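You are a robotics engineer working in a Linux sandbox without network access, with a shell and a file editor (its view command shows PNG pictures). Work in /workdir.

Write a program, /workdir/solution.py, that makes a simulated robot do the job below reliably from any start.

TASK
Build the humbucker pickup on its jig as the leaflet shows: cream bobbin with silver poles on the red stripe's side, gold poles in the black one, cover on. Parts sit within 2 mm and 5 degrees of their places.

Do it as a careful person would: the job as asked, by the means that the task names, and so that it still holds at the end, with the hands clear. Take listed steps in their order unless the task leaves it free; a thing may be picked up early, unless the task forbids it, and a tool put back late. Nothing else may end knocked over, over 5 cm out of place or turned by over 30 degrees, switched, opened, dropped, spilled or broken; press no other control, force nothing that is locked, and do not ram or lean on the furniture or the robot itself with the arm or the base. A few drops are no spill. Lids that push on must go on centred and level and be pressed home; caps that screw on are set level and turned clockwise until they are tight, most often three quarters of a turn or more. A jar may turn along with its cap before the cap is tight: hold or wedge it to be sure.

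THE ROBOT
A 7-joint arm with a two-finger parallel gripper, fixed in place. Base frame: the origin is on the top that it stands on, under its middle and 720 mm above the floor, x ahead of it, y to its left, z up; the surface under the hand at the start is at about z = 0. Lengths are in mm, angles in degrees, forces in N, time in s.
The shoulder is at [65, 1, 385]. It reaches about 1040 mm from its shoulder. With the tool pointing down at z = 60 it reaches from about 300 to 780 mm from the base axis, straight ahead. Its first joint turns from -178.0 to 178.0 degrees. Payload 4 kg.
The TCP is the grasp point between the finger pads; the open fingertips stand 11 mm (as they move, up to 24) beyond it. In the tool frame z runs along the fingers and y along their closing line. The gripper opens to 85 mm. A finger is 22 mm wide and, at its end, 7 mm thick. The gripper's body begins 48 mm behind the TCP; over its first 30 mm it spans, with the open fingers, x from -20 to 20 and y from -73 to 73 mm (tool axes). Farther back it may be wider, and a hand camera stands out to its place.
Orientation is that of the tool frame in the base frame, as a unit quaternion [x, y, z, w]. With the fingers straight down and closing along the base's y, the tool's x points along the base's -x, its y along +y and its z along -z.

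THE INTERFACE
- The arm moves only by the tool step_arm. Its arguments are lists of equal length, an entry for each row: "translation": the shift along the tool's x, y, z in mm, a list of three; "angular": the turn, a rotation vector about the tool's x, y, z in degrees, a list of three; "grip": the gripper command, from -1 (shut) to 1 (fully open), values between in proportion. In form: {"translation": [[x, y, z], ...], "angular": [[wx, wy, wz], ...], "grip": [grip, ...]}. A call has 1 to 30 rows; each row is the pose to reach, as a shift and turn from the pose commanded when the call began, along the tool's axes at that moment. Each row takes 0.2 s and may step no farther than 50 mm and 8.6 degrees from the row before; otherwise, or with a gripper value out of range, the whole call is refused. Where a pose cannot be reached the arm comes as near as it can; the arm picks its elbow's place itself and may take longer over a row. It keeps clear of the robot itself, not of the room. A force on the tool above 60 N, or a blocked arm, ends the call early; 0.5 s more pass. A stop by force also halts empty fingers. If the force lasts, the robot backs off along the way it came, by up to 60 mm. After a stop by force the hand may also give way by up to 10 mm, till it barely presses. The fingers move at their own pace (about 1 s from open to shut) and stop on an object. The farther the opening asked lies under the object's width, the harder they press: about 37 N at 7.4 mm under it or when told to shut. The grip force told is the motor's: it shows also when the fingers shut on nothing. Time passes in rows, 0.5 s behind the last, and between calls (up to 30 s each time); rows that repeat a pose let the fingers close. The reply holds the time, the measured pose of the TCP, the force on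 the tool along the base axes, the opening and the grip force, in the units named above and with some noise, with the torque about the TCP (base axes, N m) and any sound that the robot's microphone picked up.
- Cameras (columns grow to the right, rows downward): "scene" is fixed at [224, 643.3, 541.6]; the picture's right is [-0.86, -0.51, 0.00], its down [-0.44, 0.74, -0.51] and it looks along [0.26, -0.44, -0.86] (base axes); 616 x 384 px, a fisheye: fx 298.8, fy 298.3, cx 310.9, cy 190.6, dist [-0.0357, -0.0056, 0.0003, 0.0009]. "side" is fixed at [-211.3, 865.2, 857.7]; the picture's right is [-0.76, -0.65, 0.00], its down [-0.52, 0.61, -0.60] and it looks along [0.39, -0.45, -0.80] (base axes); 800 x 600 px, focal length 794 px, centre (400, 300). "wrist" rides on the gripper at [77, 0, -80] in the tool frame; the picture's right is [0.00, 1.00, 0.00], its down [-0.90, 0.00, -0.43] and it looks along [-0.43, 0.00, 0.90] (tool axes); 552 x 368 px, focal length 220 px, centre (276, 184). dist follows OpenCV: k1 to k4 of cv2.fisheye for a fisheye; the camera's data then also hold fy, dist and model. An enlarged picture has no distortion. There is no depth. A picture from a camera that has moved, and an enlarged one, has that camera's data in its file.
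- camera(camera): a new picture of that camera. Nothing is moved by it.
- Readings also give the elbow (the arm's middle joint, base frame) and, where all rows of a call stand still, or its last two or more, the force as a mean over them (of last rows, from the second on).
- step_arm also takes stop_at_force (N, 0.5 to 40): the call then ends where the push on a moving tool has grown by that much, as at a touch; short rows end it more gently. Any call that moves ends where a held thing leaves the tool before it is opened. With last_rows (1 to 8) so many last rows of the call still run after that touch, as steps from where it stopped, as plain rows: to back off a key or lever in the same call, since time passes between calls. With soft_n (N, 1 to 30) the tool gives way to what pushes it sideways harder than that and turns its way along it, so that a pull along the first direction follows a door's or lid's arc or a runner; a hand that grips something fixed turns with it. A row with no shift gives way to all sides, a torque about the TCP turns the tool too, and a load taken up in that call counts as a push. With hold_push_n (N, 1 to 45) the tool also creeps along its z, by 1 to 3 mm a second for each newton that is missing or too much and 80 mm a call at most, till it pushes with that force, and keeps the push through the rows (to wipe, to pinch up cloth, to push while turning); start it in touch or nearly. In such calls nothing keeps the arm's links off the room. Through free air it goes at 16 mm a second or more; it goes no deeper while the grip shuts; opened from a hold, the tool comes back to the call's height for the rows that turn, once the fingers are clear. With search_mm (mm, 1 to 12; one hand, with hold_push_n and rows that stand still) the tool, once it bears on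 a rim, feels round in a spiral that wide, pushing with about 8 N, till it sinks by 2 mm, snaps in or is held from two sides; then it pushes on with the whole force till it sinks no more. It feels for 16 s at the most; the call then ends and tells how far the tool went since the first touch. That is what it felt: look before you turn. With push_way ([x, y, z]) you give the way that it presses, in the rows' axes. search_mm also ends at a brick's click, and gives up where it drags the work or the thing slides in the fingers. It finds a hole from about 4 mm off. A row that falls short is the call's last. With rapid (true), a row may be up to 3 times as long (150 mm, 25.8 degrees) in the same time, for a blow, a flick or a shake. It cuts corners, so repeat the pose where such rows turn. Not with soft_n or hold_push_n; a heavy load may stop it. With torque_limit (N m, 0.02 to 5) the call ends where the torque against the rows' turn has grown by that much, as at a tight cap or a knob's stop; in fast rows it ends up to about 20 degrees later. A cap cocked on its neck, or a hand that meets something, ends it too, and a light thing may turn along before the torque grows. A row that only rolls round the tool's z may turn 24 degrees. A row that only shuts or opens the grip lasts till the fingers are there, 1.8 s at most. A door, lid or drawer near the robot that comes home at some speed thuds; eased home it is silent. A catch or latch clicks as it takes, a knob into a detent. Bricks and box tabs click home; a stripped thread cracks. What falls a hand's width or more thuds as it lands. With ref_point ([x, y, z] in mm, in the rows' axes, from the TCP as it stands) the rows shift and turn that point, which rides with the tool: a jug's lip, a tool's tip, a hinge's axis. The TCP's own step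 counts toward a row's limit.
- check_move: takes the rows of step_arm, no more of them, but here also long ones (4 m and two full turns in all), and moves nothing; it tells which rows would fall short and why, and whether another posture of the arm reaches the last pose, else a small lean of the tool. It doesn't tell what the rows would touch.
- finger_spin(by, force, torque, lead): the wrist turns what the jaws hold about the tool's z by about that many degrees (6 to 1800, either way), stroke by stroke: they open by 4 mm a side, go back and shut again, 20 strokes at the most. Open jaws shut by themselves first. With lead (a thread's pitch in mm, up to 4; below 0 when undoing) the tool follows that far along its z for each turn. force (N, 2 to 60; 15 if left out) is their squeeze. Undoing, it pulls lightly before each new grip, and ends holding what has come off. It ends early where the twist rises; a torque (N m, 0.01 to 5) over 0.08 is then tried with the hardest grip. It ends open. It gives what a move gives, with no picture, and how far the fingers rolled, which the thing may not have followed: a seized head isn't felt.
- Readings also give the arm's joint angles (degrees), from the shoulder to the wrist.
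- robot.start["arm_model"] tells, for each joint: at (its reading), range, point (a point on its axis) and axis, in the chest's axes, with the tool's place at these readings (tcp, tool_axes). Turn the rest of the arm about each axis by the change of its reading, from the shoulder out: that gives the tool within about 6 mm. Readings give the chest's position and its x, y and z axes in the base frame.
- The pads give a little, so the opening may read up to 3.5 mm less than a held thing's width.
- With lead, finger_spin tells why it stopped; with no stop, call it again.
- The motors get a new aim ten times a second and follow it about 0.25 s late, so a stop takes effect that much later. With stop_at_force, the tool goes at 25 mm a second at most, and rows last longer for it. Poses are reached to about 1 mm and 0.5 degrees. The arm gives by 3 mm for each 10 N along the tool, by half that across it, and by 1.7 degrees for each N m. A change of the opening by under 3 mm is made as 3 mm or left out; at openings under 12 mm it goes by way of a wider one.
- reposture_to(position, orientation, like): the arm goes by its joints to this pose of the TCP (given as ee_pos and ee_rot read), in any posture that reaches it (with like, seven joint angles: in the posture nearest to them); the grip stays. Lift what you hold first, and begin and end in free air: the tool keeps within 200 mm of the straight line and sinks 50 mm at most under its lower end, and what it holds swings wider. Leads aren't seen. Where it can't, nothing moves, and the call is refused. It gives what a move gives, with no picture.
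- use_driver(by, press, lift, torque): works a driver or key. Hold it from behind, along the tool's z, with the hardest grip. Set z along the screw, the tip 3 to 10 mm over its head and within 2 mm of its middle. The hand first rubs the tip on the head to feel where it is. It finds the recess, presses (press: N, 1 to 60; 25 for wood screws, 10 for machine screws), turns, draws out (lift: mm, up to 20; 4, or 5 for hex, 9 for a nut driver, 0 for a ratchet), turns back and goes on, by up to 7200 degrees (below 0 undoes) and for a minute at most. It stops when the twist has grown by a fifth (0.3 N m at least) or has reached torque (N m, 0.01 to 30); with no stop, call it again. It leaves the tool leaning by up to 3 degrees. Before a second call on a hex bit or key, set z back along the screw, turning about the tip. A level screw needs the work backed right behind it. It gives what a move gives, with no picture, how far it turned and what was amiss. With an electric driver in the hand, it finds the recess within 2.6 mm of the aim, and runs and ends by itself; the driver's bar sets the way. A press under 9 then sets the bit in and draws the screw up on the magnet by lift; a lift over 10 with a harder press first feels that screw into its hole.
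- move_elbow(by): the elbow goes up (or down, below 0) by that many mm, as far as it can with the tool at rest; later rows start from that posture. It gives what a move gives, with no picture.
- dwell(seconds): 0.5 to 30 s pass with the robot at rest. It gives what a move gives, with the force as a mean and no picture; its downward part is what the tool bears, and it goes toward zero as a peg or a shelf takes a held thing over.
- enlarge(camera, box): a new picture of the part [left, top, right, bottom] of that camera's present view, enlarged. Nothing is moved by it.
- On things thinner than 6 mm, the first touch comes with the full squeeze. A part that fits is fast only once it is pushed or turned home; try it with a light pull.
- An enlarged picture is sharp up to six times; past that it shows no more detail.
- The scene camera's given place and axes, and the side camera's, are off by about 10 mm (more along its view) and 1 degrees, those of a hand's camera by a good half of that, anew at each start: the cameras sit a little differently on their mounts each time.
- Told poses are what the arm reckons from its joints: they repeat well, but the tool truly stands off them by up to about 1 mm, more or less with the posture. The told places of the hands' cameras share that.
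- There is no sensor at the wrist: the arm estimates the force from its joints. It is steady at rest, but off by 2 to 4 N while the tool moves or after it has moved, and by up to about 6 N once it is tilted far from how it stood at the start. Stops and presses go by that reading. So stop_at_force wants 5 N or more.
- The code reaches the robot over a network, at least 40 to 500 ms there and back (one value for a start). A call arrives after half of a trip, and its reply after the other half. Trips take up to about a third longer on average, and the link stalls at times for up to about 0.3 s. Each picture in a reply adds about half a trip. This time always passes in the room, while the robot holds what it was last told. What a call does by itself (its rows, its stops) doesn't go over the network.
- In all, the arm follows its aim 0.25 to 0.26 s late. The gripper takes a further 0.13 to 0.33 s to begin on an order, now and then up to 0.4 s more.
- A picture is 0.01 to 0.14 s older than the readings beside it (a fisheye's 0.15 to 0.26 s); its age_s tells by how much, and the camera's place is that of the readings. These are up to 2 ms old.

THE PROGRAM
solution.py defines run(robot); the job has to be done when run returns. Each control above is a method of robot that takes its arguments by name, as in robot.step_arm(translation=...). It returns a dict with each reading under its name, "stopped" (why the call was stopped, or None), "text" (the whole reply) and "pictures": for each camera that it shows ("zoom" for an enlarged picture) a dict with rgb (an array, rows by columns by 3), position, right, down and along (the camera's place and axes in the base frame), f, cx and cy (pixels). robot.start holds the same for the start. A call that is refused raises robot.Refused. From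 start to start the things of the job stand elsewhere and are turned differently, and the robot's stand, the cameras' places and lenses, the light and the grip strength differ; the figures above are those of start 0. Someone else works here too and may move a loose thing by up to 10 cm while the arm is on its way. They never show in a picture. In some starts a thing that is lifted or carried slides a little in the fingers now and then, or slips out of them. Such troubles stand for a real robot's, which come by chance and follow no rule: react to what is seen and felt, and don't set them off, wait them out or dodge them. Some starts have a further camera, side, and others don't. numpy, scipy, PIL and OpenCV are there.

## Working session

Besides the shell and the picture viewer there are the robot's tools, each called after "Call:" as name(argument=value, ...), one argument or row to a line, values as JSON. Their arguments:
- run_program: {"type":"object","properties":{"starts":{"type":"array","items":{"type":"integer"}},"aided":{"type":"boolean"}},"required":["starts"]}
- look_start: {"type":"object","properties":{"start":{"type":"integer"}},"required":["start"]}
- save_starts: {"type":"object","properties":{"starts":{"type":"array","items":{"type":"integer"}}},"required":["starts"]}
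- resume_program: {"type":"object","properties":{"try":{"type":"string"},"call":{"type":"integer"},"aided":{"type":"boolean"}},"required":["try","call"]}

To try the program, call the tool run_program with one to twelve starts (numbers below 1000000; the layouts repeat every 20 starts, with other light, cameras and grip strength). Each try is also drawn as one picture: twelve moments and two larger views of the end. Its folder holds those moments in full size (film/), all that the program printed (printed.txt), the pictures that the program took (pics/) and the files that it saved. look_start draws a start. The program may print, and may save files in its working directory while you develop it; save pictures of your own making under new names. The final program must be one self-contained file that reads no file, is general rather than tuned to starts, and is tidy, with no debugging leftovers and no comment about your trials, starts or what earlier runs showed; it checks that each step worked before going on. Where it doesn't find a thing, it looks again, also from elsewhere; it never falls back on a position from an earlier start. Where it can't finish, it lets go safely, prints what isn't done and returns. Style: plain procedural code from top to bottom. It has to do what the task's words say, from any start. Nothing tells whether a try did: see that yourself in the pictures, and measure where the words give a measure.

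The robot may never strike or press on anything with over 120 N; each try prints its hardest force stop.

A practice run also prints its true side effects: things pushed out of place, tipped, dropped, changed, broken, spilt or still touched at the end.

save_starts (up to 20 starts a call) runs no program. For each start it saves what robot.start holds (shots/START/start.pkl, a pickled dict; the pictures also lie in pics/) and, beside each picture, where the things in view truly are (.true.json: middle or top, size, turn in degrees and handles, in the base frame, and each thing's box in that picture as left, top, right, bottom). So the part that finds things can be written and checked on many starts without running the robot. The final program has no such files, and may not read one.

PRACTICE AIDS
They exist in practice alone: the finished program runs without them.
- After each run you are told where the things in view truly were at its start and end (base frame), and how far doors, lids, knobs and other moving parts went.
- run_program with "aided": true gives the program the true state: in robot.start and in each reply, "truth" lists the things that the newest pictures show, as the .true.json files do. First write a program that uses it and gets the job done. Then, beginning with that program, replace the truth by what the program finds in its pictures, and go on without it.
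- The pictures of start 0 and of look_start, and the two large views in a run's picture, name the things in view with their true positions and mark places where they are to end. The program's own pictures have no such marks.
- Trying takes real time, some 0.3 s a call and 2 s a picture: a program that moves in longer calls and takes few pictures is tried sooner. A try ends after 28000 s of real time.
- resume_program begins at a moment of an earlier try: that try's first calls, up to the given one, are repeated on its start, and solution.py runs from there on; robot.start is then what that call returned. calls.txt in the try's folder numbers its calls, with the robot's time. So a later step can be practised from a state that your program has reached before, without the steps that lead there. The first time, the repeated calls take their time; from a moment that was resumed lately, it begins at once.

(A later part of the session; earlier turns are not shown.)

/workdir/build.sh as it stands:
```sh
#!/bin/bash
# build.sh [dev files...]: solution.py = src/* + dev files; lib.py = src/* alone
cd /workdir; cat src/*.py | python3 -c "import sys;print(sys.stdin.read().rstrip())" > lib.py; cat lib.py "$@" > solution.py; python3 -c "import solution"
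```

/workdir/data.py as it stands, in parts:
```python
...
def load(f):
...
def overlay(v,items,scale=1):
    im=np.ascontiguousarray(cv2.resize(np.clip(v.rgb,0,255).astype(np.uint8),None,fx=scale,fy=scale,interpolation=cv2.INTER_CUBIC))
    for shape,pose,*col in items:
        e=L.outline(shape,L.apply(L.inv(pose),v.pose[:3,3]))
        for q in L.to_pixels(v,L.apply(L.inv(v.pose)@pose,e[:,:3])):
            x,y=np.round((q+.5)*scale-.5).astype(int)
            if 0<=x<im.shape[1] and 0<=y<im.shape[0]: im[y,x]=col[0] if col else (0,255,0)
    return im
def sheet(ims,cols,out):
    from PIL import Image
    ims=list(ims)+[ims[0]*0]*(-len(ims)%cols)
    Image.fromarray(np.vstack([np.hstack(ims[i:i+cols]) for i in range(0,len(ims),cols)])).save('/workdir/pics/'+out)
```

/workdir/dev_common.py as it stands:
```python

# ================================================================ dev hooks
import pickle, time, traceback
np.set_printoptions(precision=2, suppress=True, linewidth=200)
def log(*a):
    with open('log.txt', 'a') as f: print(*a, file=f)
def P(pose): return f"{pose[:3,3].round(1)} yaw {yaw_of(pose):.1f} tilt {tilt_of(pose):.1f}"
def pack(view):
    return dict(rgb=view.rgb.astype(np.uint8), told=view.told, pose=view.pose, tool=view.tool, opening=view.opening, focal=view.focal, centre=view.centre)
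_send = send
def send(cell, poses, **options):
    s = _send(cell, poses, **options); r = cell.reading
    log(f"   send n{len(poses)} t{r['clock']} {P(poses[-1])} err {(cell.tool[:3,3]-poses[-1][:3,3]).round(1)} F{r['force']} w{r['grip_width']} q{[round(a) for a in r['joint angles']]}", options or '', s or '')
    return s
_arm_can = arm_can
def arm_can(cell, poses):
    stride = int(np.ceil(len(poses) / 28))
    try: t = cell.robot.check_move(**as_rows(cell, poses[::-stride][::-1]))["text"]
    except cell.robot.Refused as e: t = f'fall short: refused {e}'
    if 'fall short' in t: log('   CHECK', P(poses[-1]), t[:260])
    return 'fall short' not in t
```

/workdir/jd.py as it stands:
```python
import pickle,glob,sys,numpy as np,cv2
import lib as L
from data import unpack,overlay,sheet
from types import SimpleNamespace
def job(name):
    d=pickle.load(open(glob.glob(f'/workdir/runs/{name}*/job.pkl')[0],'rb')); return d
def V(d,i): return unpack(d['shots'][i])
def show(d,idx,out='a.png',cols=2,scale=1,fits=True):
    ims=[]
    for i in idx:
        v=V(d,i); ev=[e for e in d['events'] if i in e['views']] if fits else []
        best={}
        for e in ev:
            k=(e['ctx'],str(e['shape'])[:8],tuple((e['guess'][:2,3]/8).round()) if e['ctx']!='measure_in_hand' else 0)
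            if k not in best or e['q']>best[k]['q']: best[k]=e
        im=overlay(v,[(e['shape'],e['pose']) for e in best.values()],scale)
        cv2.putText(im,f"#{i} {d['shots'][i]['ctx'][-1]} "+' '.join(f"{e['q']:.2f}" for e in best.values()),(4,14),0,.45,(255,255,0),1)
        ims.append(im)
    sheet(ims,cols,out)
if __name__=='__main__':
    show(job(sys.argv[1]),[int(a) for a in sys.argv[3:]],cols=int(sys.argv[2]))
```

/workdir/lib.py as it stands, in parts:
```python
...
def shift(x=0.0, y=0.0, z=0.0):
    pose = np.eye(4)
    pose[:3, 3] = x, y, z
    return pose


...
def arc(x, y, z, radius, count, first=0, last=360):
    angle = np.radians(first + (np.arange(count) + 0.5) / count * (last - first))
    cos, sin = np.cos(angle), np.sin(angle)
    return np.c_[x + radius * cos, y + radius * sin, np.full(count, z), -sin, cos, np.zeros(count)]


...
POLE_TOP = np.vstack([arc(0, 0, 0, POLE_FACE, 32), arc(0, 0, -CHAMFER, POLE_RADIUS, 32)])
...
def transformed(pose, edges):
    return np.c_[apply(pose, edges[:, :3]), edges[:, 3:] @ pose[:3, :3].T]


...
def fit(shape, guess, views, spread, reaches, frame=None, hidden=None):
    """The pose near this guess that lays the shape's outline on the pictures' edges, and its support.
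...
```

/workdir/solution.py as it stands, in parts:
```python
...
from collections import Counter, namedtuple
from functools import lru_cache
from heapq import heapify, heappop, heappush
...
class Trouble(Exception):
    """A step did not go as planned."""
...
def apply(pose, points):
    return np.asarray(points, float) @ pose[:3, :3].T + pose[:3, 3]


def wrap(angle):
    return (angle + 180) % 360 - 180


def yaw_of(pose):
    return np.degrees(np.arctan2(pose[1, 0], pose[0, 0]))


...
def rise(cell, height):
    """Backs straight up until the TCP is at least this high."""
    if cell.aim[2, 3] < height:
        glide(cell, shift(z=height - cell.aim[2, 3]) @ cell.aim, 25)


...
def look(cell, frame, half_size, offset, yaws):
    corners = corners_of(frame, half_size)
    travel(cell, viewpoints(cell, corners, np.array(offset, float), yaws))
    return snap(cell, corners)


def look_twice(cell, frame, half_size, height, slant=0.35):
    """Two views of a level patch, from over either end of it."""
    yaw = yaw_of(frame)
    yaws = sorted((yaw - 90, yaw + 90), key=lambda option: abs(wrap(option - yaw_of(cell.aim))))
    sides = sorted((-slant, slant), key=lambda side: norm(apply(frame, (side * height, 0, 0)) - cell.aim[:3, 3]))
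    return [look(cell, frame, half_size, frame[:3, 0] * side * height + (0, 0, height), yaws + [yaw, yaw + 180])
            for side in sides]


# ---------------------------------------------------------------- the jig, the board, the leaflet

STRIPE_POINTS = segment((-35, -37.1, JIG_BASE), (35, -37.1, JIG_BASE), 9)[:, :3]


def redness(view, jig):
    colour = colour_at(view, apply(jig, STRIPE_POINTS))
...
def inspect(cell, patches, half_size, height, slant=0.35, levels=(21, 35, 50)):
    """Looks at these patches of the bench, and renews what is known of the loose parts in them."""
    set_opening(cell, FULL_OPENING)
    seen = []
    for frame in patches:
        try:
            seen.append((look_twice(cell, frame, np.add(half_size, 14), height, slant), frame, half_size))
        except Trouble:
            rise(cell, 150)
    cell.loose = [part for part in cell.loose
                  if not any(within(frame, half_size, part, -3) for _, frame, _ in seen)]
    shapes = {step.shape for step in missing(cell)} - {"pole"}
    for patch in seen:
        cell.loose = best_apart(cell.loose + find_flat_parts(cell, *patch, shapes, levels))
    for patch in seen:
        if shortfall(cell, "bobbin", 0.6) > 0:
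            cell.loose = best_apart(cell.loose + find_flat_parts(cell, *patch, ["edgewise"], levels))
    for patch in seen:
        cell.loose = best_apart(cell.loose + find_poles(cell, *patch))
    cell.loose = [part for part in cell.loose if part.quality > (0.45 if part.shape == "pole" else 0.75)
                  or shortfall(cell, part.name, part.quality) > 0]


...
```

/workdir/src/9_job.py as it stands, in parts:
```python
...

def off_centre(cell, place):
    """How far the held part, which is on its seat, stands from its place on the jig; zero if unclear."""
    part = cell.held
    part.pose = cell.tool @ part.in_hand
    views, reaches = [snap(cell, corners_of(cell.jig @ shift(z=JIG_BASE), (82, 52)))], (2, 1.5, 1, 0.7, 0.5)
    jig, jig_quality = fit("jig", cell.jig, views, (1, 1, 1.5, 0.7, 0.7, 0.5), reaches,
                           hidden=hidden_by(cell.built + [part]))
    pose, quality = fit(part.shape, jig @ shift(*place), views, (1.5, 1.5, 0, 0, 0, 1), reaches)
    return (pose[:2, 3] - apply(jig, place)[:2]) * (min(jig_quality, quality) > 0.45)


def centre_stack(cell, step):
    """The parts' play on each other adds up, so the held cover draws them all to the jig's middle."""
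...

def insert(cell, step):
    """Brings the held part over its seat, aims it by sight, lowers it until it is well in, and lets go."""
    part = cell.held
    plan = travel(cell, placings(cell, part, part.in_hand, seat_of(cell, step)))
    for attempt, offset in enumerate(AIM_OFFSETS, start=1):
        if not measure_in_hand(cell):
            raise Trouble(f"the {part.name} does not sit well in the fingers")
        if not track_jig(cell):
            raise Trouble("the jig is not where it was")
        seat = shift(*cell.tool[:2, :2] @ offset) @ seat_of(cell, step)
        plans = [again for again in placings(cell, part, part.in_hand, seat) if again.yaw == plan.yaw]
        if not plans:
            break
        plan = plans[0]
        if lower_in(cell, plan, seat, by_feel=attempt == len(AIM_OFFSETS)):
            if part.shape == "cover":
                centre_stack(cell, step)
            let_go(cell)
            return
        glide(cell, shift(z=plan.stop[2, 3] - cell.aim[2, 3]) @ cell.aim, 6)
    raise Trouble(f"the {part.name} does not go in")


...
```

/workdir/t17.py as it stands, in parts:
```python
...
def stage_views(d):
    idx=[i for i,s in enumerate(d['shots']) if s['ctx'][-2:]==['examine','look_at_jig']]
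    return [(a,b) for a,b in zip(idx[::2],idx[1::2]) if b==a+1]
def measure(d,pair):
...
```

Call:
run_program(
  starts=[600,601,605,610,613,619],
)

```text
start 600: the program ran to its end; ended at 522 s after 361 calls; force stops 0; side effects: none; picture: runs/026_start600/film.png
truly, at the start (base frame, mm): brass baseplate middle [130.0, 305.0, 25.0], turned -90.0 degrees; wound cream bobbin middle [195.0, 305.0, 16.0], turned -90.0 degrees; wound black bobbin middle [270.0, 266.0, 16.0], turned 102.0 degrees; silver pole piece middle [117.0, 699.0, 23.0], turned -90.0 degrees; silver pole piece middle [193.0, 579.0, 19.0], turned 45.0 degrees; silver pole piece middle [100.0, 534.0, 19.0], turned 59.0 degrees; silver pole piece middle [85.0, 611.0, 10.0], turned 101.0 degrees; gold pole piece middle [194.0, 609.0, 19.0], turned 103.0 degrees; gold pole piece middle [220.0, 618.0, 19.0], turned 8.0 degrees; gold pole piece middle [73.0, 370.0, 10.0], turned -168.0 degrees; gold pole piece middle [78.0, 322.0, 10.0], turned 28.0 degrees; black pickup cover middle [241.0, 692.0, 17.0], turned -132.0 degrees; pickup jig middle [180.0, 470.0, 24.0], turned -90.0 degrees
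truly, at the end (base frame, mm): brass baseplate middle [180.0, 470.0, 36.0], turned -90.0 degrees; wound cream bobbin middle [170.0, 470.0, 39.0], turned -90.0 degrees; wound black bobbin middle [191.0, 470.0, 39.0], turned 90.0 degrees; silver pole piece middle [170.0, 461.0, 42.0], turned -105.0 degrees; silver pole piece middle [170.0, 480.0, 42.0], turned -15.0 degrees; silver pole piece middle [170.0, 498.0, 42.0], turned 147.0 degrees; silver pole piece middle [170.0, 441.0, 42.0], turned -163.0 degrees; gold pole piece middle [192.0, 460.0, 42.0], turned 24.0 degrees; gold pole piece middle [192.0, 441.0, 42.0], turned 18.0 degrees; gold pole piece middle [192.0, 479.0, 42.0], turned 173.0 degrees; gold pole piece middle [191.0, 498.0, 42.0], turned 115.0 degrees; black pickup cover middle [180.0, 470.0, 41.0], turned -90.0 degrees; pickup jig middle [180.0, 470.0, 24.0], turned -90.0 degrees; pickup parts board middle [190.0, 470.0, 9.0], turned -90.0 degrees; pickup leaflet middle [450.0, 399.0, 133.0], turned -80.0 degrees
The pickup is built.

start 601: the program ran to its end; ended at 612 s after 398 calls; force stops 0; side effects: none; picture: runs/026_start601/film.png
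truly, at the start (base frame, mm): brass baseplate middle [541.0, 371.0, 25.0], turned 45.0 degrees; wound cream bobbin middle [562.0, 467.0, 16.0], turned 133.0 degrees; wound black bobbin middle [443.0, 433.0, 16.0], turned 166.0 degrees; silver pole piece middle [337.0, 8.0, 10.0], turned -150.0 degrees; silver pole piece middle [314.0, 78.0, 10.0], turned 106.0 degrees; silver pole piece middle [434.0, 233.0, 19.0], turned -113.0 degrees; silver pole piece middle [541.0, 255.0, 10.0], turned -24.0 degrees; gold pole piece middle [160.0, 189.0, 19.0], turned 27.0 degrees; gold pole piece middle [300.0, 230.0, 19.0], turned -81.0 degrees; gold pole piece middle [322.0, 134.0, 23.0], turned 45.0 degrees; gold pole piece middle [421.0, 198.0, 19.0], turned 179.0 degrees; black pickup cover middle [233.0, 279.0, 17.0], turned 65.0 degrees
truly, at the end (base frame, mm): brass baseplate middle [390.0, 290.0, 36.0], turned 45.0 degrees; wound cream bobbin middle [398.0, 282.0, 39.0], turned 45.0 degrees; wound black bobbin middle [382.0, 298.0, 39.0], turned -135.0 degrees; silver pole piece middle [404.0, 289.0, 42.0], turned 176.0 degrees; silver pole piece middle [391.0, 275.0, 42.0], turned -163.0 degrees; silver pole piece middle [377.0, 262.0, 42.0], turned -177.0 degrees; silver pole piece middle [418.0, 302.0, 42.0], turned 2.0 degrees; gold pole piece middle [389.0, 305.0, 42.0], turned 8.0 degrees; gold pole piece middle [376.0, 291.0, 42.0], turned -90.0 degrees; gold pole piece middle [362.0, 278.0, 42.0], turned -15.0 degrees; gold pole piece middle [402.0, 318.0, 42.0], turned -168.0 degrees; black pickup cover middle [390.0, 290.0, 41.0], turned 45.0 degrees; pickup jig middle [389.0, 290.0, 24.0], turned 45.0 degrees; pickup parts board middle [382.0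, 297.0, 9.0], turned 45.0 degrees; pickup leaflet middle [171.0, 457.0, 133.0], turned 50.0 degrees
Trying again: the black bobbin is not where it was seen.
Trying again: a move was stopped: stopped in row 19: the held thing left the tool; the commanded pose is now the measured one.
The pickup is built.

start 605: the program ran to its end; ended at 742 s after 482 calls; force stops 0; side effects: none; picture: runs/026_start605/film.png
truly, at the start (base frame, mm): brass baseplate middle [130.0, 305.0, 25.0], turned -90.0 degrees; wound cream bobbin middle [206.0, 245.0, 16.0], turned -98.0 degrees; wound black bobbin middle [303.0, 353.0, 11.0], turned -86.0 degrees; silver pole piece middle [22.0, 703.0, 10.0], turned -174.0 degrees; silver pole piece middle [241.0, 722.0, 19.0], turned -139.0 degrees; silver pole piece middle [186.0, 603.0, 19.0], turned -26.0 degrees; silver pole piece middle [114.0, 427.0, 19.0], turned -41.0 degrees; gold pole piece middle [199.0, 687.0, 19.0], turned 35.0 degrees; gold pole piece middle [64.0, 667.0, 5.0], turned 87.0 degrees; gold pole piece middle [65.0, 595.0, 5.0], turned 91.0 degrees; gold pole piece middle [94.0, 491.0, 19.0], turned 43.0 degrees; black pickup cover middle [271.0, 610.0, 17.0], turned -84.0 degrees; pickup jig middle [180.0, 470.0, 24.0], turned -90.0 degrees; pickup parts board middle [190.0, 470.0, 9.0], turned -90.0 degrees
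truly, at the end (base frame, mm): brass baseplate middle [180.0, 470.0, 36.0], turned -90.0 degrees; wound cream bobbin middle [169.0, 470.0, 39.0], turned -91.0 degrees; wound black bobbin middle [190.0, 469.0, 39.0], turned -90.0 degrees; silver pole piece middle [168.0, 441.0, 42.0], turned 157.0 degrees; silver pole piece middle [169.0, 460.0, 42.0], turned -138.0 degrees; silver pole piece middle [169.0, 479.0, 42.0], turned -15.0 degrees; silver pole piece middle [169.0, 498.0, 42.0], turned 41.0 degrees; gold pole piece middle [190.0, 498.0, 42.0], turned 140.0 degrees; gold pole piece middle [191.0, 441.0, 42.0], turned 135.0 degrees; gold pole piece middle [190.0, 460.0, 42.0], turned -105.0 degrees; gold pole piece middle [190.0, 479.0, 42.0], turned 25.0 degrees; black pickup cover middle [180.0, 469.0, 41.0], turned -90.0 degrees; pickup jig middle [180.0, 470.0, 24.0], turned -90.0 degrees; pickup parts board middle [190.0, 470.0, 9.0], turned -90.0 degrees; pickup leaflet middle [450.0, 491.0, 133.0], turned -92.0 degrees
Trying again: the black bobbin is not in the fingers.
The pickup is built.

start 610: the program ran to its end; ended at 659 s after 384 calls; force stops 0; side effects: none; picture: runs/026_start610/film.png
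truly, at the start (base frame, mm): brass baseplate middle [255.0, -130.0, 25.0], turned 180.0 degrees; wound cream bobbin middle [255.0, -195.0, 16.0], turned 180.0 degrees; wound black bobbin middle [255.0, -255.0, 16.0], turned 180.0 degrees; silver pole piece middle [654.0, -30.0, 10.0], turned -16.0 degrees; silver pole piece middle [689.0, -266.0, 10.0], turned 177.0 degrees; silver pole piece middle [477.0, -79.0, 10.0], turned -98.0 degrees; silver pole piece middle [559.0, -93.0, 19.0], turned -113.0 degrees; gold pole piece middle [649.0, -159.0, 23.0], turned 180.0 degrees; gold pole piece middle [602.0, -202.0, 19.0], turned 168.0 degrees; gold pole piece middle [380.0, -80.0, 10.0], turned -151.0 degrees; gold pole piece middle [341.0, -54.0, 10.0], turned 93.0 degrees; black pickup cover middle [618.0, -285.0, 17.0], turned 36.0 degrees; pickup jig middle [420.0, -180.0, 24.0], turned 180.0 degrees; pickup parts board middle [420.0, -190.0, 9.0], turned 180.0 degrees
truly, at the end (base frame, mm): brass baseplate middle [420.0, -181.0, 36.0], turned 180.0 degrees; wound cream bobbin middle [420.0, -170.0, 39.0], turned -180.0 degrees; wound black bobbin middle [420.0, -191.0, 39.0], turned -180.0 degrees; silver pole piece middle [430.0, -170.0, 42.0], turned -33.0 degrees; silver pole piece middle [449.0, -170.0, 42.0], turned -164.0 degrees; silver pole piece middle [392.0, -170.0, 42.0], turned -20.0 degrees; silver pole piece middle [411.0, -170.0, 42.0], turned -139.0 degrees; gold pole piece middle [411.0, -192.0, 42.0], turned 165.0 degrees; gold pole piece middle [430.0, -192.0, 42.0], turned 165.0 degrees; gold pole piece middle [449.0, -192.0, 42.0], turned -62.0 degrees; gold pole piece middle [392.0, -192.0, 42.0], turned 72.0 degrees; black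 pickup cover middle [420.0, -180.0, 41.0], turned 0.0 degrees; pickup jig middle [420.0, -180.0, 24.0], turned 180.0 degrees; pickup parts board middle [420.0, -190.0, 9.0], turned 180.0 degrees; pickup leaflet middle [380.0, -457.0, 133.0], turned -177.0 degrees; blue flannel middle [-1.0, -330.0, 17.0], its own corners [[72.0, -300.0, 1.0], [-28.0, -256.0, 2.0], [-97.0, -353.0, 7.0], [79.0, -404.0, 3.0]], 30% lying open
The pickup is built.

start 613: the program ran to its end; ended at 568 s after 382 calls; force stops 0; side effects: none; picture: runs/026_start613/film.png
truly, at the start (base frame, mm): brass baseplate middle [645.0, -120.0, 25.0], turned 0.0 degrees; wound cream bobbin middle [707.0, -3.0, 16.0], turned -31.0 degrees; wound black bobbin middle [601.0, 27.0, 16.0], turned -172.0 degrees; silver pole piece middle [257.0, -229.0, 10.0], turned 11.0 degrees; silver pole piece middle [274.0, -54.0, 19.0], turned 23.0 degrees; silver pole piece middle [323.0, -91.0, 23.0], turned 0.0 degrees; silver pole piece middle [631.0, -184.0, 10.0], turned -92.0 degrees; gold pole piece middle [251.0, -91.0, 23.0], turned 0.0 degrees; gold pole piece middle [224.0, 2.0, 19.0], turned -145.0 degrees; gold pole piece middle [392.0, -145.0, 19.0], turned -63.0 degrees; gold pole piece middle [473.0, -137.0, 19.0], turned 177.0 degrees; black pickup cover middle [305.0, -5.0, 17.0], turned 0.0 degrees; pickup leaflet middle [548.0, 168.0, 133.0], turned 0.0 degrees; pickup jig middle [480.0, -70.0, 24.0], turned 0.0 degrees; pickup parts board middle [480.0, -60.0, 9.0], turned 0.0 degrees
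truly, at the end (base frame, mm): brass baseplate middle [480.0, -70.0, 36.0], turned 0.0 degrees; wound cream bobbin middle [480.0, -81.0, 39.0], turned 0.0 degrees; wound black bobbin middle [480.0, -59.0, 39.0], turned 180.0 degrees; silver pole piece middle [451.0, -81.0, 42.0], turned -154.0 degrees; silver pole piece middle [508.0, -81.0, 42.0], turned 10.0 degrees; silver pole piece middle [470.0, -81.0, 42.0], turned 1.0 degrees; silver pole piece middle [489.0, -81.0, 42.0], turned -98.0 degrees; gold pole piece middle [489.0, -59.0, 42.0], turned 15.0 degrees; gold pole piece middle [470.0, -59.0, 42.0], turned -167.0 degrees; gold pole piece middle [508.0, -60.0, 42.0], turned -44.0 degrees; gold pole piece middle [451.0, -59.0, 42.0], turned -72.0 degrees; black pickup cover middle [479.0, -71.0, 41.0], turned 0.0 degrees; pickup jig middle [480.0, -70.0, 24.0], turned 0.0 degrees; pickup parts board middle [480.0, -60.0, 9.0], turned 0.0 degrees; pickup leaflet middle [548.0, 168.0, 133.0], turned 0.0 degrees
Trying again: a move was stopped: stopped in row 20: the held thing left the tool; the commanded pose is now the measured one.
The pickup is built.

start 619: the program ran to its end; ended at 697 s after 441 calls; force stops 0; side effects: none; picture: runs/026_start619/film.png
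truly, at the start (base frame, mm): brass baseplate middle [53.0, -237.0, 25.0], turned 135.0 degrees; wound cream bobbin middle [7.0, -283.0, 16.0], turned 135.0 degrees; wound black bobbin middle [-93.0, -322.0, 15.0], turned 163.0 degrees; silver pole piece middle [412.0, -440.0, 10.0], turned 151.0 degrees; silver pole piece middle [269.0, -531.0, 19.0], turned 111.0 degrees; silver pole piece middle [234.0, -336.0, 10.0], turned 8.0 degrees; silver pole piece middle [156.0, -267.0, 5.0], turned -41.0 degrees; gold pole piece middle [216.0, -540.0, 19.0], turned 70.0 degrees; gold pole piece middle [278.0, -607.0, 19.0], turned -94.0 degrees; gold pole piece middle [177.0, -238.0, 10.0], turned 96.0 degrees; gold pole piece middle [253.0, -366.0, 10.0], turned 93.0 degrees; black pickup cover middle [30.0, -439.0, 17.0], turned 160.0 degrees; pickup jig middle [134.0, -389.0, 24.0], turned 135.0 degrees; pickup parts board middle [127.0, -396.0, 9.0], turned 135.0 degrees
truly, at the end (base frame, mm): brass baseplate middle [135.0, -389.0, 36.0], turned 135.0 degrees; wound cream bobbin middle [143.0, -381.0, 39.0], turned 135.0 degrees; wound black bobbin middle [127.0, -397.0, 39.0], turned 136.0 degrees; silver pole piece middle [163.0, -401.0, 42.0], turned -150.0 degrees; silver pole piece middle [149.0, -388.0, 42.0], turned 124.0 degrees; silver pole piece middle [136.0, -375.0, 42.0], turned 126.0 degrees; silver pole piece middle [123.0, -361.0, 42.0], turned 88.0 degrees; gold pole piece middle [120.0, -391.0, 42.0], turned 60.0 degrees; gold pole piece middle [107.0, -377.0, 42.0], turned -119.0 degrees; gold pole piece middle [147.0, -417.0, 42.0], turned 178.0 degrees; gold pole piece middle [134.0, -404.0, 42.0], turned 85.0 degrees; black pickup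 cover middle [135.0, -389.0, 41.0], turned 135.0 degrees; pickup jig middle [134.0, -389.0, 24.0], turned 135.0 degrees; pickup parts board middle [127.0, -396.0, 9.0], turned 135.0 degrees; pickup leaflet middle [-76.0, -562.0, 133.0], turned 133.0 degrees
The pickup is built.
```

```bash
cd /workdir; python3 t20.py 026; for r in runs/026*; do echo $r; awk '/> insert .* cover/{p=1} p' $r/log.txt | grep "lowered\|off centre\|fit jig\|fit cover\|send" | awk '/lowered/{p=1} p' | awk '/fit jig/{n++} {print} /let_go/{exit}' | head -14 | sed 's/ q\[.*\] {/ {/; s/ q\[.*\]//' | cut -c1-150 | grep -v "send n[4-9] " | head -12; done
```

```text
026_start600 q0.95 0.76 cover [-0.1  0.3] 0.3 yaw 0.4 poles mean [-0.2  0.8] [0.1 0.6] worst 1.1
026_start601 q0.95 0.73 cover [ 1.2 -1.0] 1.5 yaw -0.1 poles mean [ 0.4 -0.7] [ 0.5 -0.6] worst 1.2
026_start605 q0.90 0.76 cover [ 1.6 -0.1] 1.6 yaw -0.1 poles mean [1.3 0.1] [ 1.2 -0.4] worst 1.6
026_start610 q0.93 0.74 cover [ 0.7 -0.0] 0.7 yaw 0.1 poles mean [0.1 0.5] [0.0 0.4] worst 0.6
026_start613 q0.92 0.69 cover [-0.2 -0.9] 0.9 yaw -0.0 poles mean [-0.1 -0.3] [-0.1 -0.3] worst 0.7
026_start619 q0.94 0.77 cover [0.9 0.0] 0.9 yaw 0.5 poles mean [ 0.3 -0.2] [0.0 0.1] worst 0.6
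runs/026_start600
    lowered True  play -3.0 off [ 0.04 -0.21 -0.  ]
     fit jig #[89] q0.96 moved [-0.03 -0.09 -0.18  0.16  0.15 -0.  ]
     fit cover #[89] q0.75 moved [ 0.08  0.36  0.   -0.    0.    0.39]
    off centre [0.08 0.36] tool [179.9 466.6  59.9] yaw 90.4 tilt 7.9
     fit jig #[90] q0.97 moved [ 0.05 -0.09 -0.73  0.21  0.02 -0.16]
     fit cover #[91] q0.79 moved [ 0.11  0.02 -0.29  0.37  0.29  0.23]
   send n17 t517.3 [133.7 393.  125. ] yaw 0.2 tilt 0.0 err [ 0.4 -0.2 -0.3] F[1.3, 2.2, 0.4] w85.0  
     fit jig #[92, 93] q0.95 moved [ 0.12 -0.13  0.07 -0.05  0.29 -0.17]
     fit cover #[92, 93] q0.75 moved [ 0.18  0.14 -0.23  0.46  0.1   0.1 ]
runs/026_start601
    lowered True  play -3.0 off [0.29 0.22 0.28]
     fit jig #[97] q0.96 moved [-0.67 -0.05 -0.22  0.27 -0.17  0.  ]
     fit cover #[97] q0.61 moved [-0.91  0.11  0.   -0.    0.   -0.04]
    off centre [-0.91  0.11] tool [389.1 289.5  60.5] yaw 44.8 tilt 0.4
     fit jig #[98] q0.95 moved [-0.86 -0.08 -0.15  0.29 -0.23  0.03]
     fit cover #[98] q0.55 moved [-0.65 -0.13  0.   -0.   -0.    0.01]
    off centre [-0.65 -0.13] tool [390.1 290.   60.2] yaw 44.8 tilt 0.4
     fit jig #[99] q0.96 moved [-0.69 -0.11 -0.26  0.24 -0.31 -0.03]
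     fit cover #[99] q0.52 moved [ 0.26 -0.43  0.    0.   -0.   -0.03]
    off centre [ 0.26 -0.43] tool [391.  290.7  60.4] yaw 44.8 tilt 0.4
runs/026_start605
    lowered True  play -3.0 off [ 0.29 -0.16 -0.43]
     fit jig #[111] q0.88 moved [ 0.02 -0.02  0.08  0.02 -0.01  0.12]
     fit cover #[111] q0.68 moved [ 0.5   0.05  0.    0.   -0.   -0.12]
    off centre [0.49 0.05] tool [178.8 470.1  60.6] yaw 90.2 tilt 0.2
     fit jig #[112] q0.62 moved [ 0.1   0.01 -0.32  0.09 -0.19 -0.06]
     fit cover #[113] q0.37 moved [ 0.41 -0.01 -0.52  0.06  0.43  0.03]
     fit cover #[113] q0.67 moved [ 0.94 -0.01 -0.29 -0.77  1.15 -0.53]
     fit cover #[113] q0.66 moved [ 0.08 -0.94 -1.01 -0.07  1.02  0.01]
     fit cover #[113] q0.23 moved [-0.   -0.17 -0.2   0.02 -0.13  0.05]
     fit cover #[113] q0.14 moved [ 0.18  0.3  -0.58  0.39 -0.22  0.02]
     fit cover #[113] q0.12 moved [-0.18  0.65 -0.72  0.6  -0.25 -0.02]
runs/026_start610
    lowered True  play -3.0 off [-0.07 -0.1   0.22]
     fit jig #[91] q0.93 moved [ 0.18 -0.2   0.7   0.16  0.22  0.09]
     fit cover #[91] q0.81 moved [-0.13  0.88  0.   -0.    0.    0.12]
    off centre [-0.13  0.88] tool [ 419.6 -180.    60.4] yaw 0.1 tilt 0.5
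     fit jig #[92] q0.89 moved [ 0.33 -0.23  0.31  0.18  0.17  0.09]
     fit cover #[92] q0.77 moved [0.2  0.08 0.   0.   0.   0.05]
    off centre [0.2  0.08] tool [ 419.3 -179.2   60.4] yaw 0.1 tilt 0.5
     fit jig #[93] q0.65 moved [-0.08  0.08 -0.26  0.43  0.4  -0.  ]
     fit cover #[94] q0.41 moved [ 0.23 -0.1   0.6   0.32 -0.13  0.17]
     fit cover #[94] q0.78 moved [ 1.54 -0.07 -1.85  0.08  0.46  0.19]
runs/026_start613
    lowered True  play -3.0 off [ 0.22  0.02 -0.05]
     fit jig #[92] q0.89 moved [ 0.33  0.25  0.37 -0.04 -0.02  0.01]
     fit cover #[92] q0.53 moved [ 0.6  -0.01  0.    0.    0.   -0.05]
    off centre [ 0.6  -0.01] tool [483.5 -70.9  59.8] yaw -0.2 tilt 7.8
     fit jig #[93] q0.88 moved [ 0.32  0.17  0.41  0.   -0.    0.01]
     fit cover #[93] q0.65 moved [-0.16 -0.37  0.    0.    0.   -0.03]
    off centre [-0.16 -0.37] tool [482.8 -71.4  60.1] yaw -0.2 tilt 7.8
     fit jig #[94] q0.93 moved [ 0.08  0.14 -0.08 -0.14 -0.36 -0.15]
     fit cover #[95] q0.62 moved [-0.1  -0.32 -0.38 -0.28 -0.87  0.  ]
     fit cover #[95] q0.20 moved [-0.39 -0.06 -1.33  1.96 -1.02  0.21]
runs/026_start619
    lowered True  play -3.0 off [-0.13 -0.17 -0.05]
     fit jig #[106] q0.95 moved [ 0.12 -0.25 -0.26  0.09  0.29 -0.1 ]
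     fit cover #[106] q0.77 moved [-0.75  0.29  0.   -0.   -0.    0.37]
    off centre [-0.75  0.29] tool [ 134.8 -388.9   60.9] yaw -44.6 tilt 0.3
     fit jig #[107] q0.95 moved [ 0.04 -0.39 -0.31  0.11  0.29 -0.07]
     fit cover #[107] q0.82 moved [ 0.   -0.04  0.    0.    0.    0.3 ]
    off centre [ 0.   -0.04] tool [ 134.5 -388.4   61.1] yaw -44.6 tilt 0.3
     fit jig #[108] q0.96 moved [ 0.11 -0.03 -0.41 -0.03  0.22 -0.1 ]
     fit cover #[109] q0.87 moved [ 0.15 -0.15  0.14 -0.03  0.69  0.38]
```

```bash
cd /workdir && cat > t21.py <<'E'
from t17 import *
np.set_printoptions(precision=1,floatmode='fixed',sign='+')
_o=L.outline
TOPS=np.vstack([L.arc(x,y,2.9,4.05,16) for x in L.HOLES_X for y in(-11,11)])
PT=np.vstack([L.transformed(L.shift(x,y,2.9),L.POLE_TOP[::2]) for x in L.HOLES_X for y in(-11,11)])
EX={'tops':TOPS,'ptop':PT,'holes':L.COVER_HOLES,'rim':L.COVER_RIM}
L.outline=lambda s,e: EX[s] if isinstance(s,str) and s in EX else _o(s,e)
def feats(views,jig):
    s=''
    for k in('cover','rim','holes','tops','ptop'):
        p,q=L.fit(k,jig@L.shift(z=48.6),views,(1.5,1.5,0,0,0,1),(2,1.5,1,.7,.5)); s+=f" {k} {(inv(jig)@p)[:2,3]}{q:.2f}"
    return s
ims=[]
for f in sorted(glob.glob('runs/026*/job.pkl')):
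    d=pickle.load(open(f,'rb')); print(f.split('/')[1])
    e=[e for e in d['events'] if e['ctx']=='off_centre' and e['shape']=='jig'][-1]
    v=V(d,e['views'][0]); print('  grip',feats([v],e['pose']))
    ims.append(overlay(v,[('jig',e['pose'])]))
    pair=stage_views(d)[-1]; jig,n,out=measure(d,pair); print('  two ',feats([V(d,i) for i in pair],jig))
sheet(ims[:4],2,'a.png')
E
python3 t21.py
```

```text
026_start600
  grip  cover [+0.1 +0.4]0.75 rim [+0.2 +0.4]0.88 holes [+0.2 +0.3]0.72 tops [+0.2 +0.9]0.71 ptop [+0.1 +1.0]0.72
  two   cover [-0.1 +0.3]0.75 rim [+0.1 +0.4]0.85 holes [-0.0 +0.0]0.76 tops [-0.1 +0.9]0.70 ptop [-0.1 +1.0]0.71
026_start601
  grip  cover [+0.3 -0.4]0.52 rim [-0.1 -0.4]0.34 holes [+0.2 -0.3]0.55 tops [+2.2 -0.1]0.64 ptop [+2.3 -0.1]0.63
  two   cover [+1.2 -1.0]0.74 rim [+1.3 -1.2]0.89 holes [+0.8 -0.6]0.71 tops [+0.4 -0.8]0.72 ptop [+0.5 -0.8]0.76
026_start605
  grip  cover [+0.5 +0.0]0.68 rim [+0.6 +0.1]0.87 holes [+0.8 +0.1]0.68 tops [-0.0 +0.0]0.69 ptop [-0.2 -0.1]0.68
  two   cover [+1.5 -0.1]0.76 rim [+1.3 +0.2]0.74 holes [+1.5 -0.2]0.75 tops [+1.0 +0.0]0.67 ptop [+1.1 -0.2]0.65
026_start610
  grip  cover [+0.2 +0.1]0.77 rim [+0.0 +0.1]0.84 holes [+0.3 +0.1]0.73 tops [-0.9 +0.8]0.74 ptop [-1.1 +0.8]0.76Traceback (most recent call last):
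  File "/workdir/t21.py", line 19, in <module>
    pair=stage_views(d)[-1]; jig,n,out=measure(d,pair); print('  two ',feats([V(d,i) for i in pair],jig))
                                       ~~~~~~~^^^^^^^^
  File "/workdir/t17.py", line 13, in measure
    asm=[e for e in ev if not isinstance(e['shape'],str)][0]
        ~~~~~~~~~~~~~~~~~~~~~~~~~~~~~~~~~~~~~~~~~~~~~~~~~^^^
IndexError: list index out of range
```

View /workdir/pics/a.png

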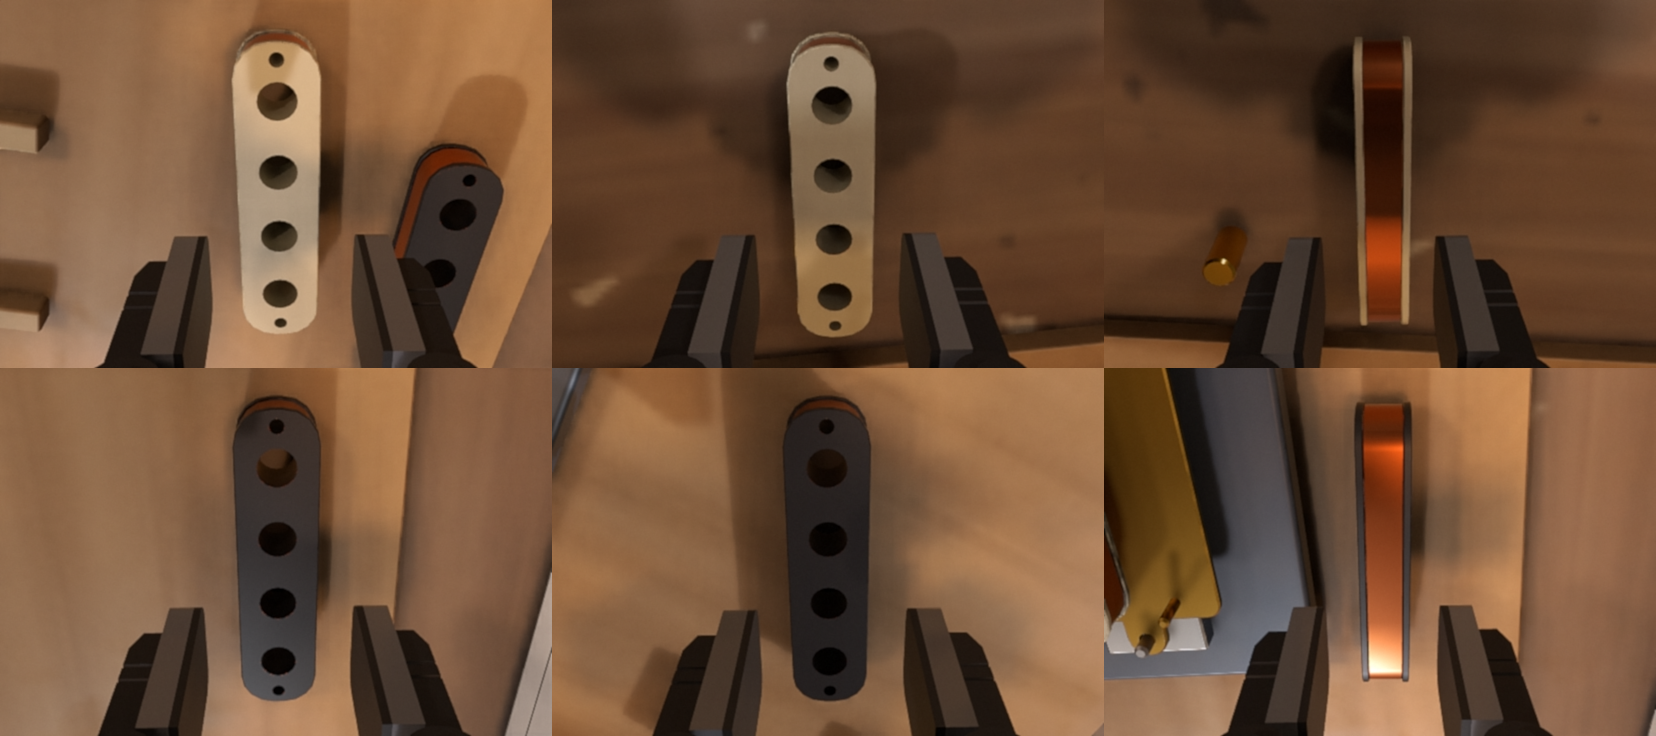

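```bash
cd /workdir && python3 - <<'E'
import re
p='src/9_job.py'; s=open(p).read()
a=s.index('def off_centre'); b=s.index('def insert(cell')
s=s[:a]+s[b:]
s=s.replace('''            if part.shape == "cover":
                centre_stack(cell, step)
''','')
open(p,'w').write(s)
E
./build.sh; diff solution.py good_024.py && echo reverted
python3 - <<'E'
import glob,cv2,numpy as np
fs=sorted(glob.glob('/workdir/runs/025_start509/pics/*_zoom.png'))
idx=[0,7,8,13,14,17,18,19,20,25,26,29,30,37,38,39]
ims=[]
for i in idx:
    im=cv2.resize(cv2.imread(fs[i]),(368,245)); cv2.putText(im,str(i),(4,16),0,.6,(0,255,255),2); ims.append(im)
cv2.imwrite('/workdir/pics/b.png',np.vstack([np.hstack(ims[k:k+4]) for k in range(0,16,4)]))
E
```

```text
reverted
```

View /workdir/pics/b.png

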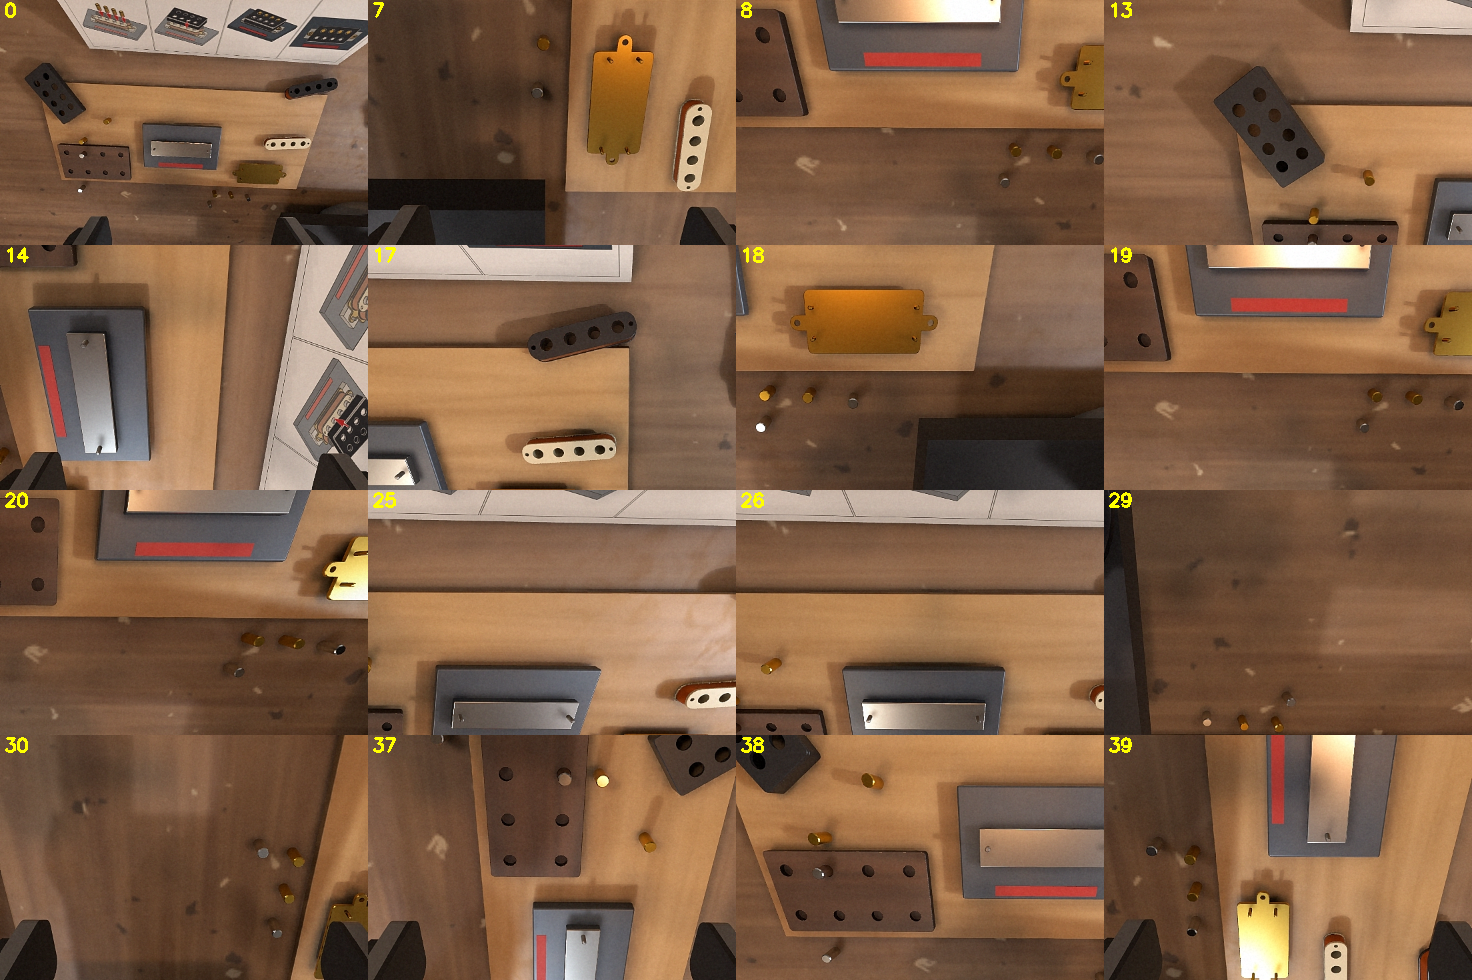

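```bash
cd /workdir && ls runs/025_start509/pics | grep zoom.png | sed -n 7,10p; cut -c1-60 runs/025_start509/calls.txt | awk '{print $2,$3,$4}' | head -3; cut -c1-110 runs/025_start509/calls.txt | sed -n 22,36p; grep -c check_move runs/025_start509/calls.txt runs/023_start409/calls.txt; grep -h "CHECK" runs/02[246]*/log.txt | cut -c1-330 | shuf -n 4 --random-source=solution.py; grep -c CHECK runs/02[246]*/log.txt | grep -v ":0"
```

```text
029_zoom.png
034_zoom.png
040_zoom.png
043_zoom.png
3.1 s step_arm
3.3 s check_move
7.3 s step_arm
22 31.4 s enlarge
23 31.7 s check_move
24 34.5 s step_arm
25 34.7 s enlarge
26 36.5 s check_move
27 40.2 s step_arm
28 40.4 s enlarge
29 40.7 s check_move
30 42.2 s step_arm
31 42.5 s check_move
32 45.9 s step_arm
33 46.1 s enlarge
34 46.4 s check_move
35 50.0 s step_arm
36 50.2 s enlarge
runs/025_start509/calls.txt:97
runs/023_start409/calls.txt:66
   CHECK [126.8   5.4 360. ] yaw -90.0 tilt 0.0 would fall short: row 16, 17, 18, 19, 20, 21, 22 (row 16: the arm would meet the robot's body; short by 7.0 mm and 0.0 degrees; no clear posture reaches the last pose from here)
   CHECK [ 25.4  65.7 360. ] yaw -0.1 tilt 0.0 would fall short: row 5, 6, 7, 8, 9, 10, 11, 12, 13, 14, 15, 16, 17, 18, 19, 20 (row 5: the arm would meet the robot's body; short by 4.0 mm and 1.0 degrees; no clear posture reaches the last pose from here)
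   CHECK [  30.7 -439.7   37. ] yaw -19.8 tilt 0.0 would fall short: row 22, 23, 24, 25, 26, 27, 28 (row 22: joint 7 at its end (1 is at the shoulder); short by 8.0 mm and 6.0 degrees; another posture of the arm reaches the last pose)
   CHECK [ 278.6 -607.7   44.1] yaw -29.9 tilt 0.0 would fall short: row 6, 7, 8, 9, 10, 11 (row 6: joint 7 at its end (1 is at the shoulder); short by 26.0 mm and 1.0 degrees; another posture of the arm reaches the last pose)
runs/022_start212/log.txt:1
runs/022_start213/log.txt:1
runs/022_start214/log.txt:1
runs/022_start215/log.txt:2
runs/022_start217/log.txt:1
runs/022_start219/log.txt:2
runs/022_start224/log.txt:1
runs/022_start230/log.txt:1
runs/024_start413/log.txt:1
runs/024_start414/log.txt:1
runs/024_start417/log.txt:1
runs/024_start419/log.txt:2
runs/024_start423/log.txt:9
runs/024_start424/log.txt:1
runs/024_start430/log.txt:1
runs/026_start610/log.txt:1
runs/026_start613/log.txt:1
```

```bash
cd /workdir && python3 - <<'E'
import glob
p=[p for p in glob.glob('src/*.py') if 'def look_twice' in open(p).read()][0]; s=open(p).read()
a=s.index('def look_twice'); b=s.index("for side in sides]\n",a)+len("for side in sides]\n")
s=s[:a]+'''def look_twice(cell, frame, half_size, height, slant=0.35):
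    """Two views of a level patch, from over either end of it; from a side where an end is out of reach."""
    yaw = yaw_of(frame)
    yaws = sorted((yaw - 90, yaw + 90), key=lambda option: abs(wrap(option - yaw_of(cell.aim))))
    ends = sorted((-slant, slant), key=lambda end: norm(apply(frame, (end * height, 0, 0)) - cell.aim[:3, 3]))
    views = []
    for x, y in [(end, 0) for end in ends] + [(0, 1.5 * slant), (0, -1.5 * slant)]:
        try:
            views.append(look(cell, frame, half_size, frame[:3, :3] @ (x, y, 1) * height, yaws + [yaw, yaw + 180]))
        except Trouble:
            rise(cell, 150)
        if len(views) == 2:
            return views
    raise Trouble("no free way to a viewpoint was found")
'''+s[b:]
old='''        try:
            seen.append((look_twice(cell, frame, np.add(half_size, 14), height, slant), frame, half_size))
        except Trouble:
            rise(cell, 150)
'''
open(p,'w').write(s)
p=[p for p in glob.glob('src/*.py') if old in open(p).read()][0]; s=open(p).read()
s=s.replace(old,'''        with suppress(Trouble):
            seen.append((look_twice(cell, frame, np.add(half_size, 14), height, slant), frame, half_size))
''')
open(p,'w').write(s)
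p=[p for p in glob.glob('src/*.py') if 'from functools' in open(p).read()][0]; s=open(p).read()
open(p,'w').write(s.replace('from functools','from contextlib import suppress\nfrom functools'))
E
./build.sh; diff good_024.py solution.py; awk 'length>120' solution.py; cp solution.py good_027.py; ./build.sh dev_common.py dev_job.py
```

```text
7a8
> from contextlib import suppress
857c858
<     """Two views of a level patch, from over either end of it."""
---
>     """Two views of a level patch, from over either end of it; from a side where an end is out of reach."""
860,862c861,870
<     sides = sorted((-slant, slant), key=lambda side: norm(apply(frame, (side * height, 0, 0)) - cell.aim[:3, 3]))
<     return [look(cell, frame, half_size, frame[:3, 0] * side * height + (0, 0, height), yaws + [yaw, yaw + 180])
<             for side in sides]
---
>     ends = sorted((-slant, slant), key=lambda end: norm(apply(frame, (end * height, 0, 0)) - cell.aim[:3, 3]))
>     views = []
>     for x, y in [(end, 0) for end in ends] + [(0, 1.5 * slant), (0, -1.5 * slant)]:
>         try:
>             views.append(look(cell, frame, half_size, frame[:3, :3] @ (x, y, 1) * height, yaws + [yaw, yaw + 180]))
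>         except Trouble:
>             rise(cell, 150)
>         if len(views) == 2:
>             return views
>     raise Trouble("no free way to a viewpoint was found")
1211c1219
<         try:
---
>         with suppress(Trouble):
1213,1214d1220
<         except Trouble:
<             rise(cell, 150)
```

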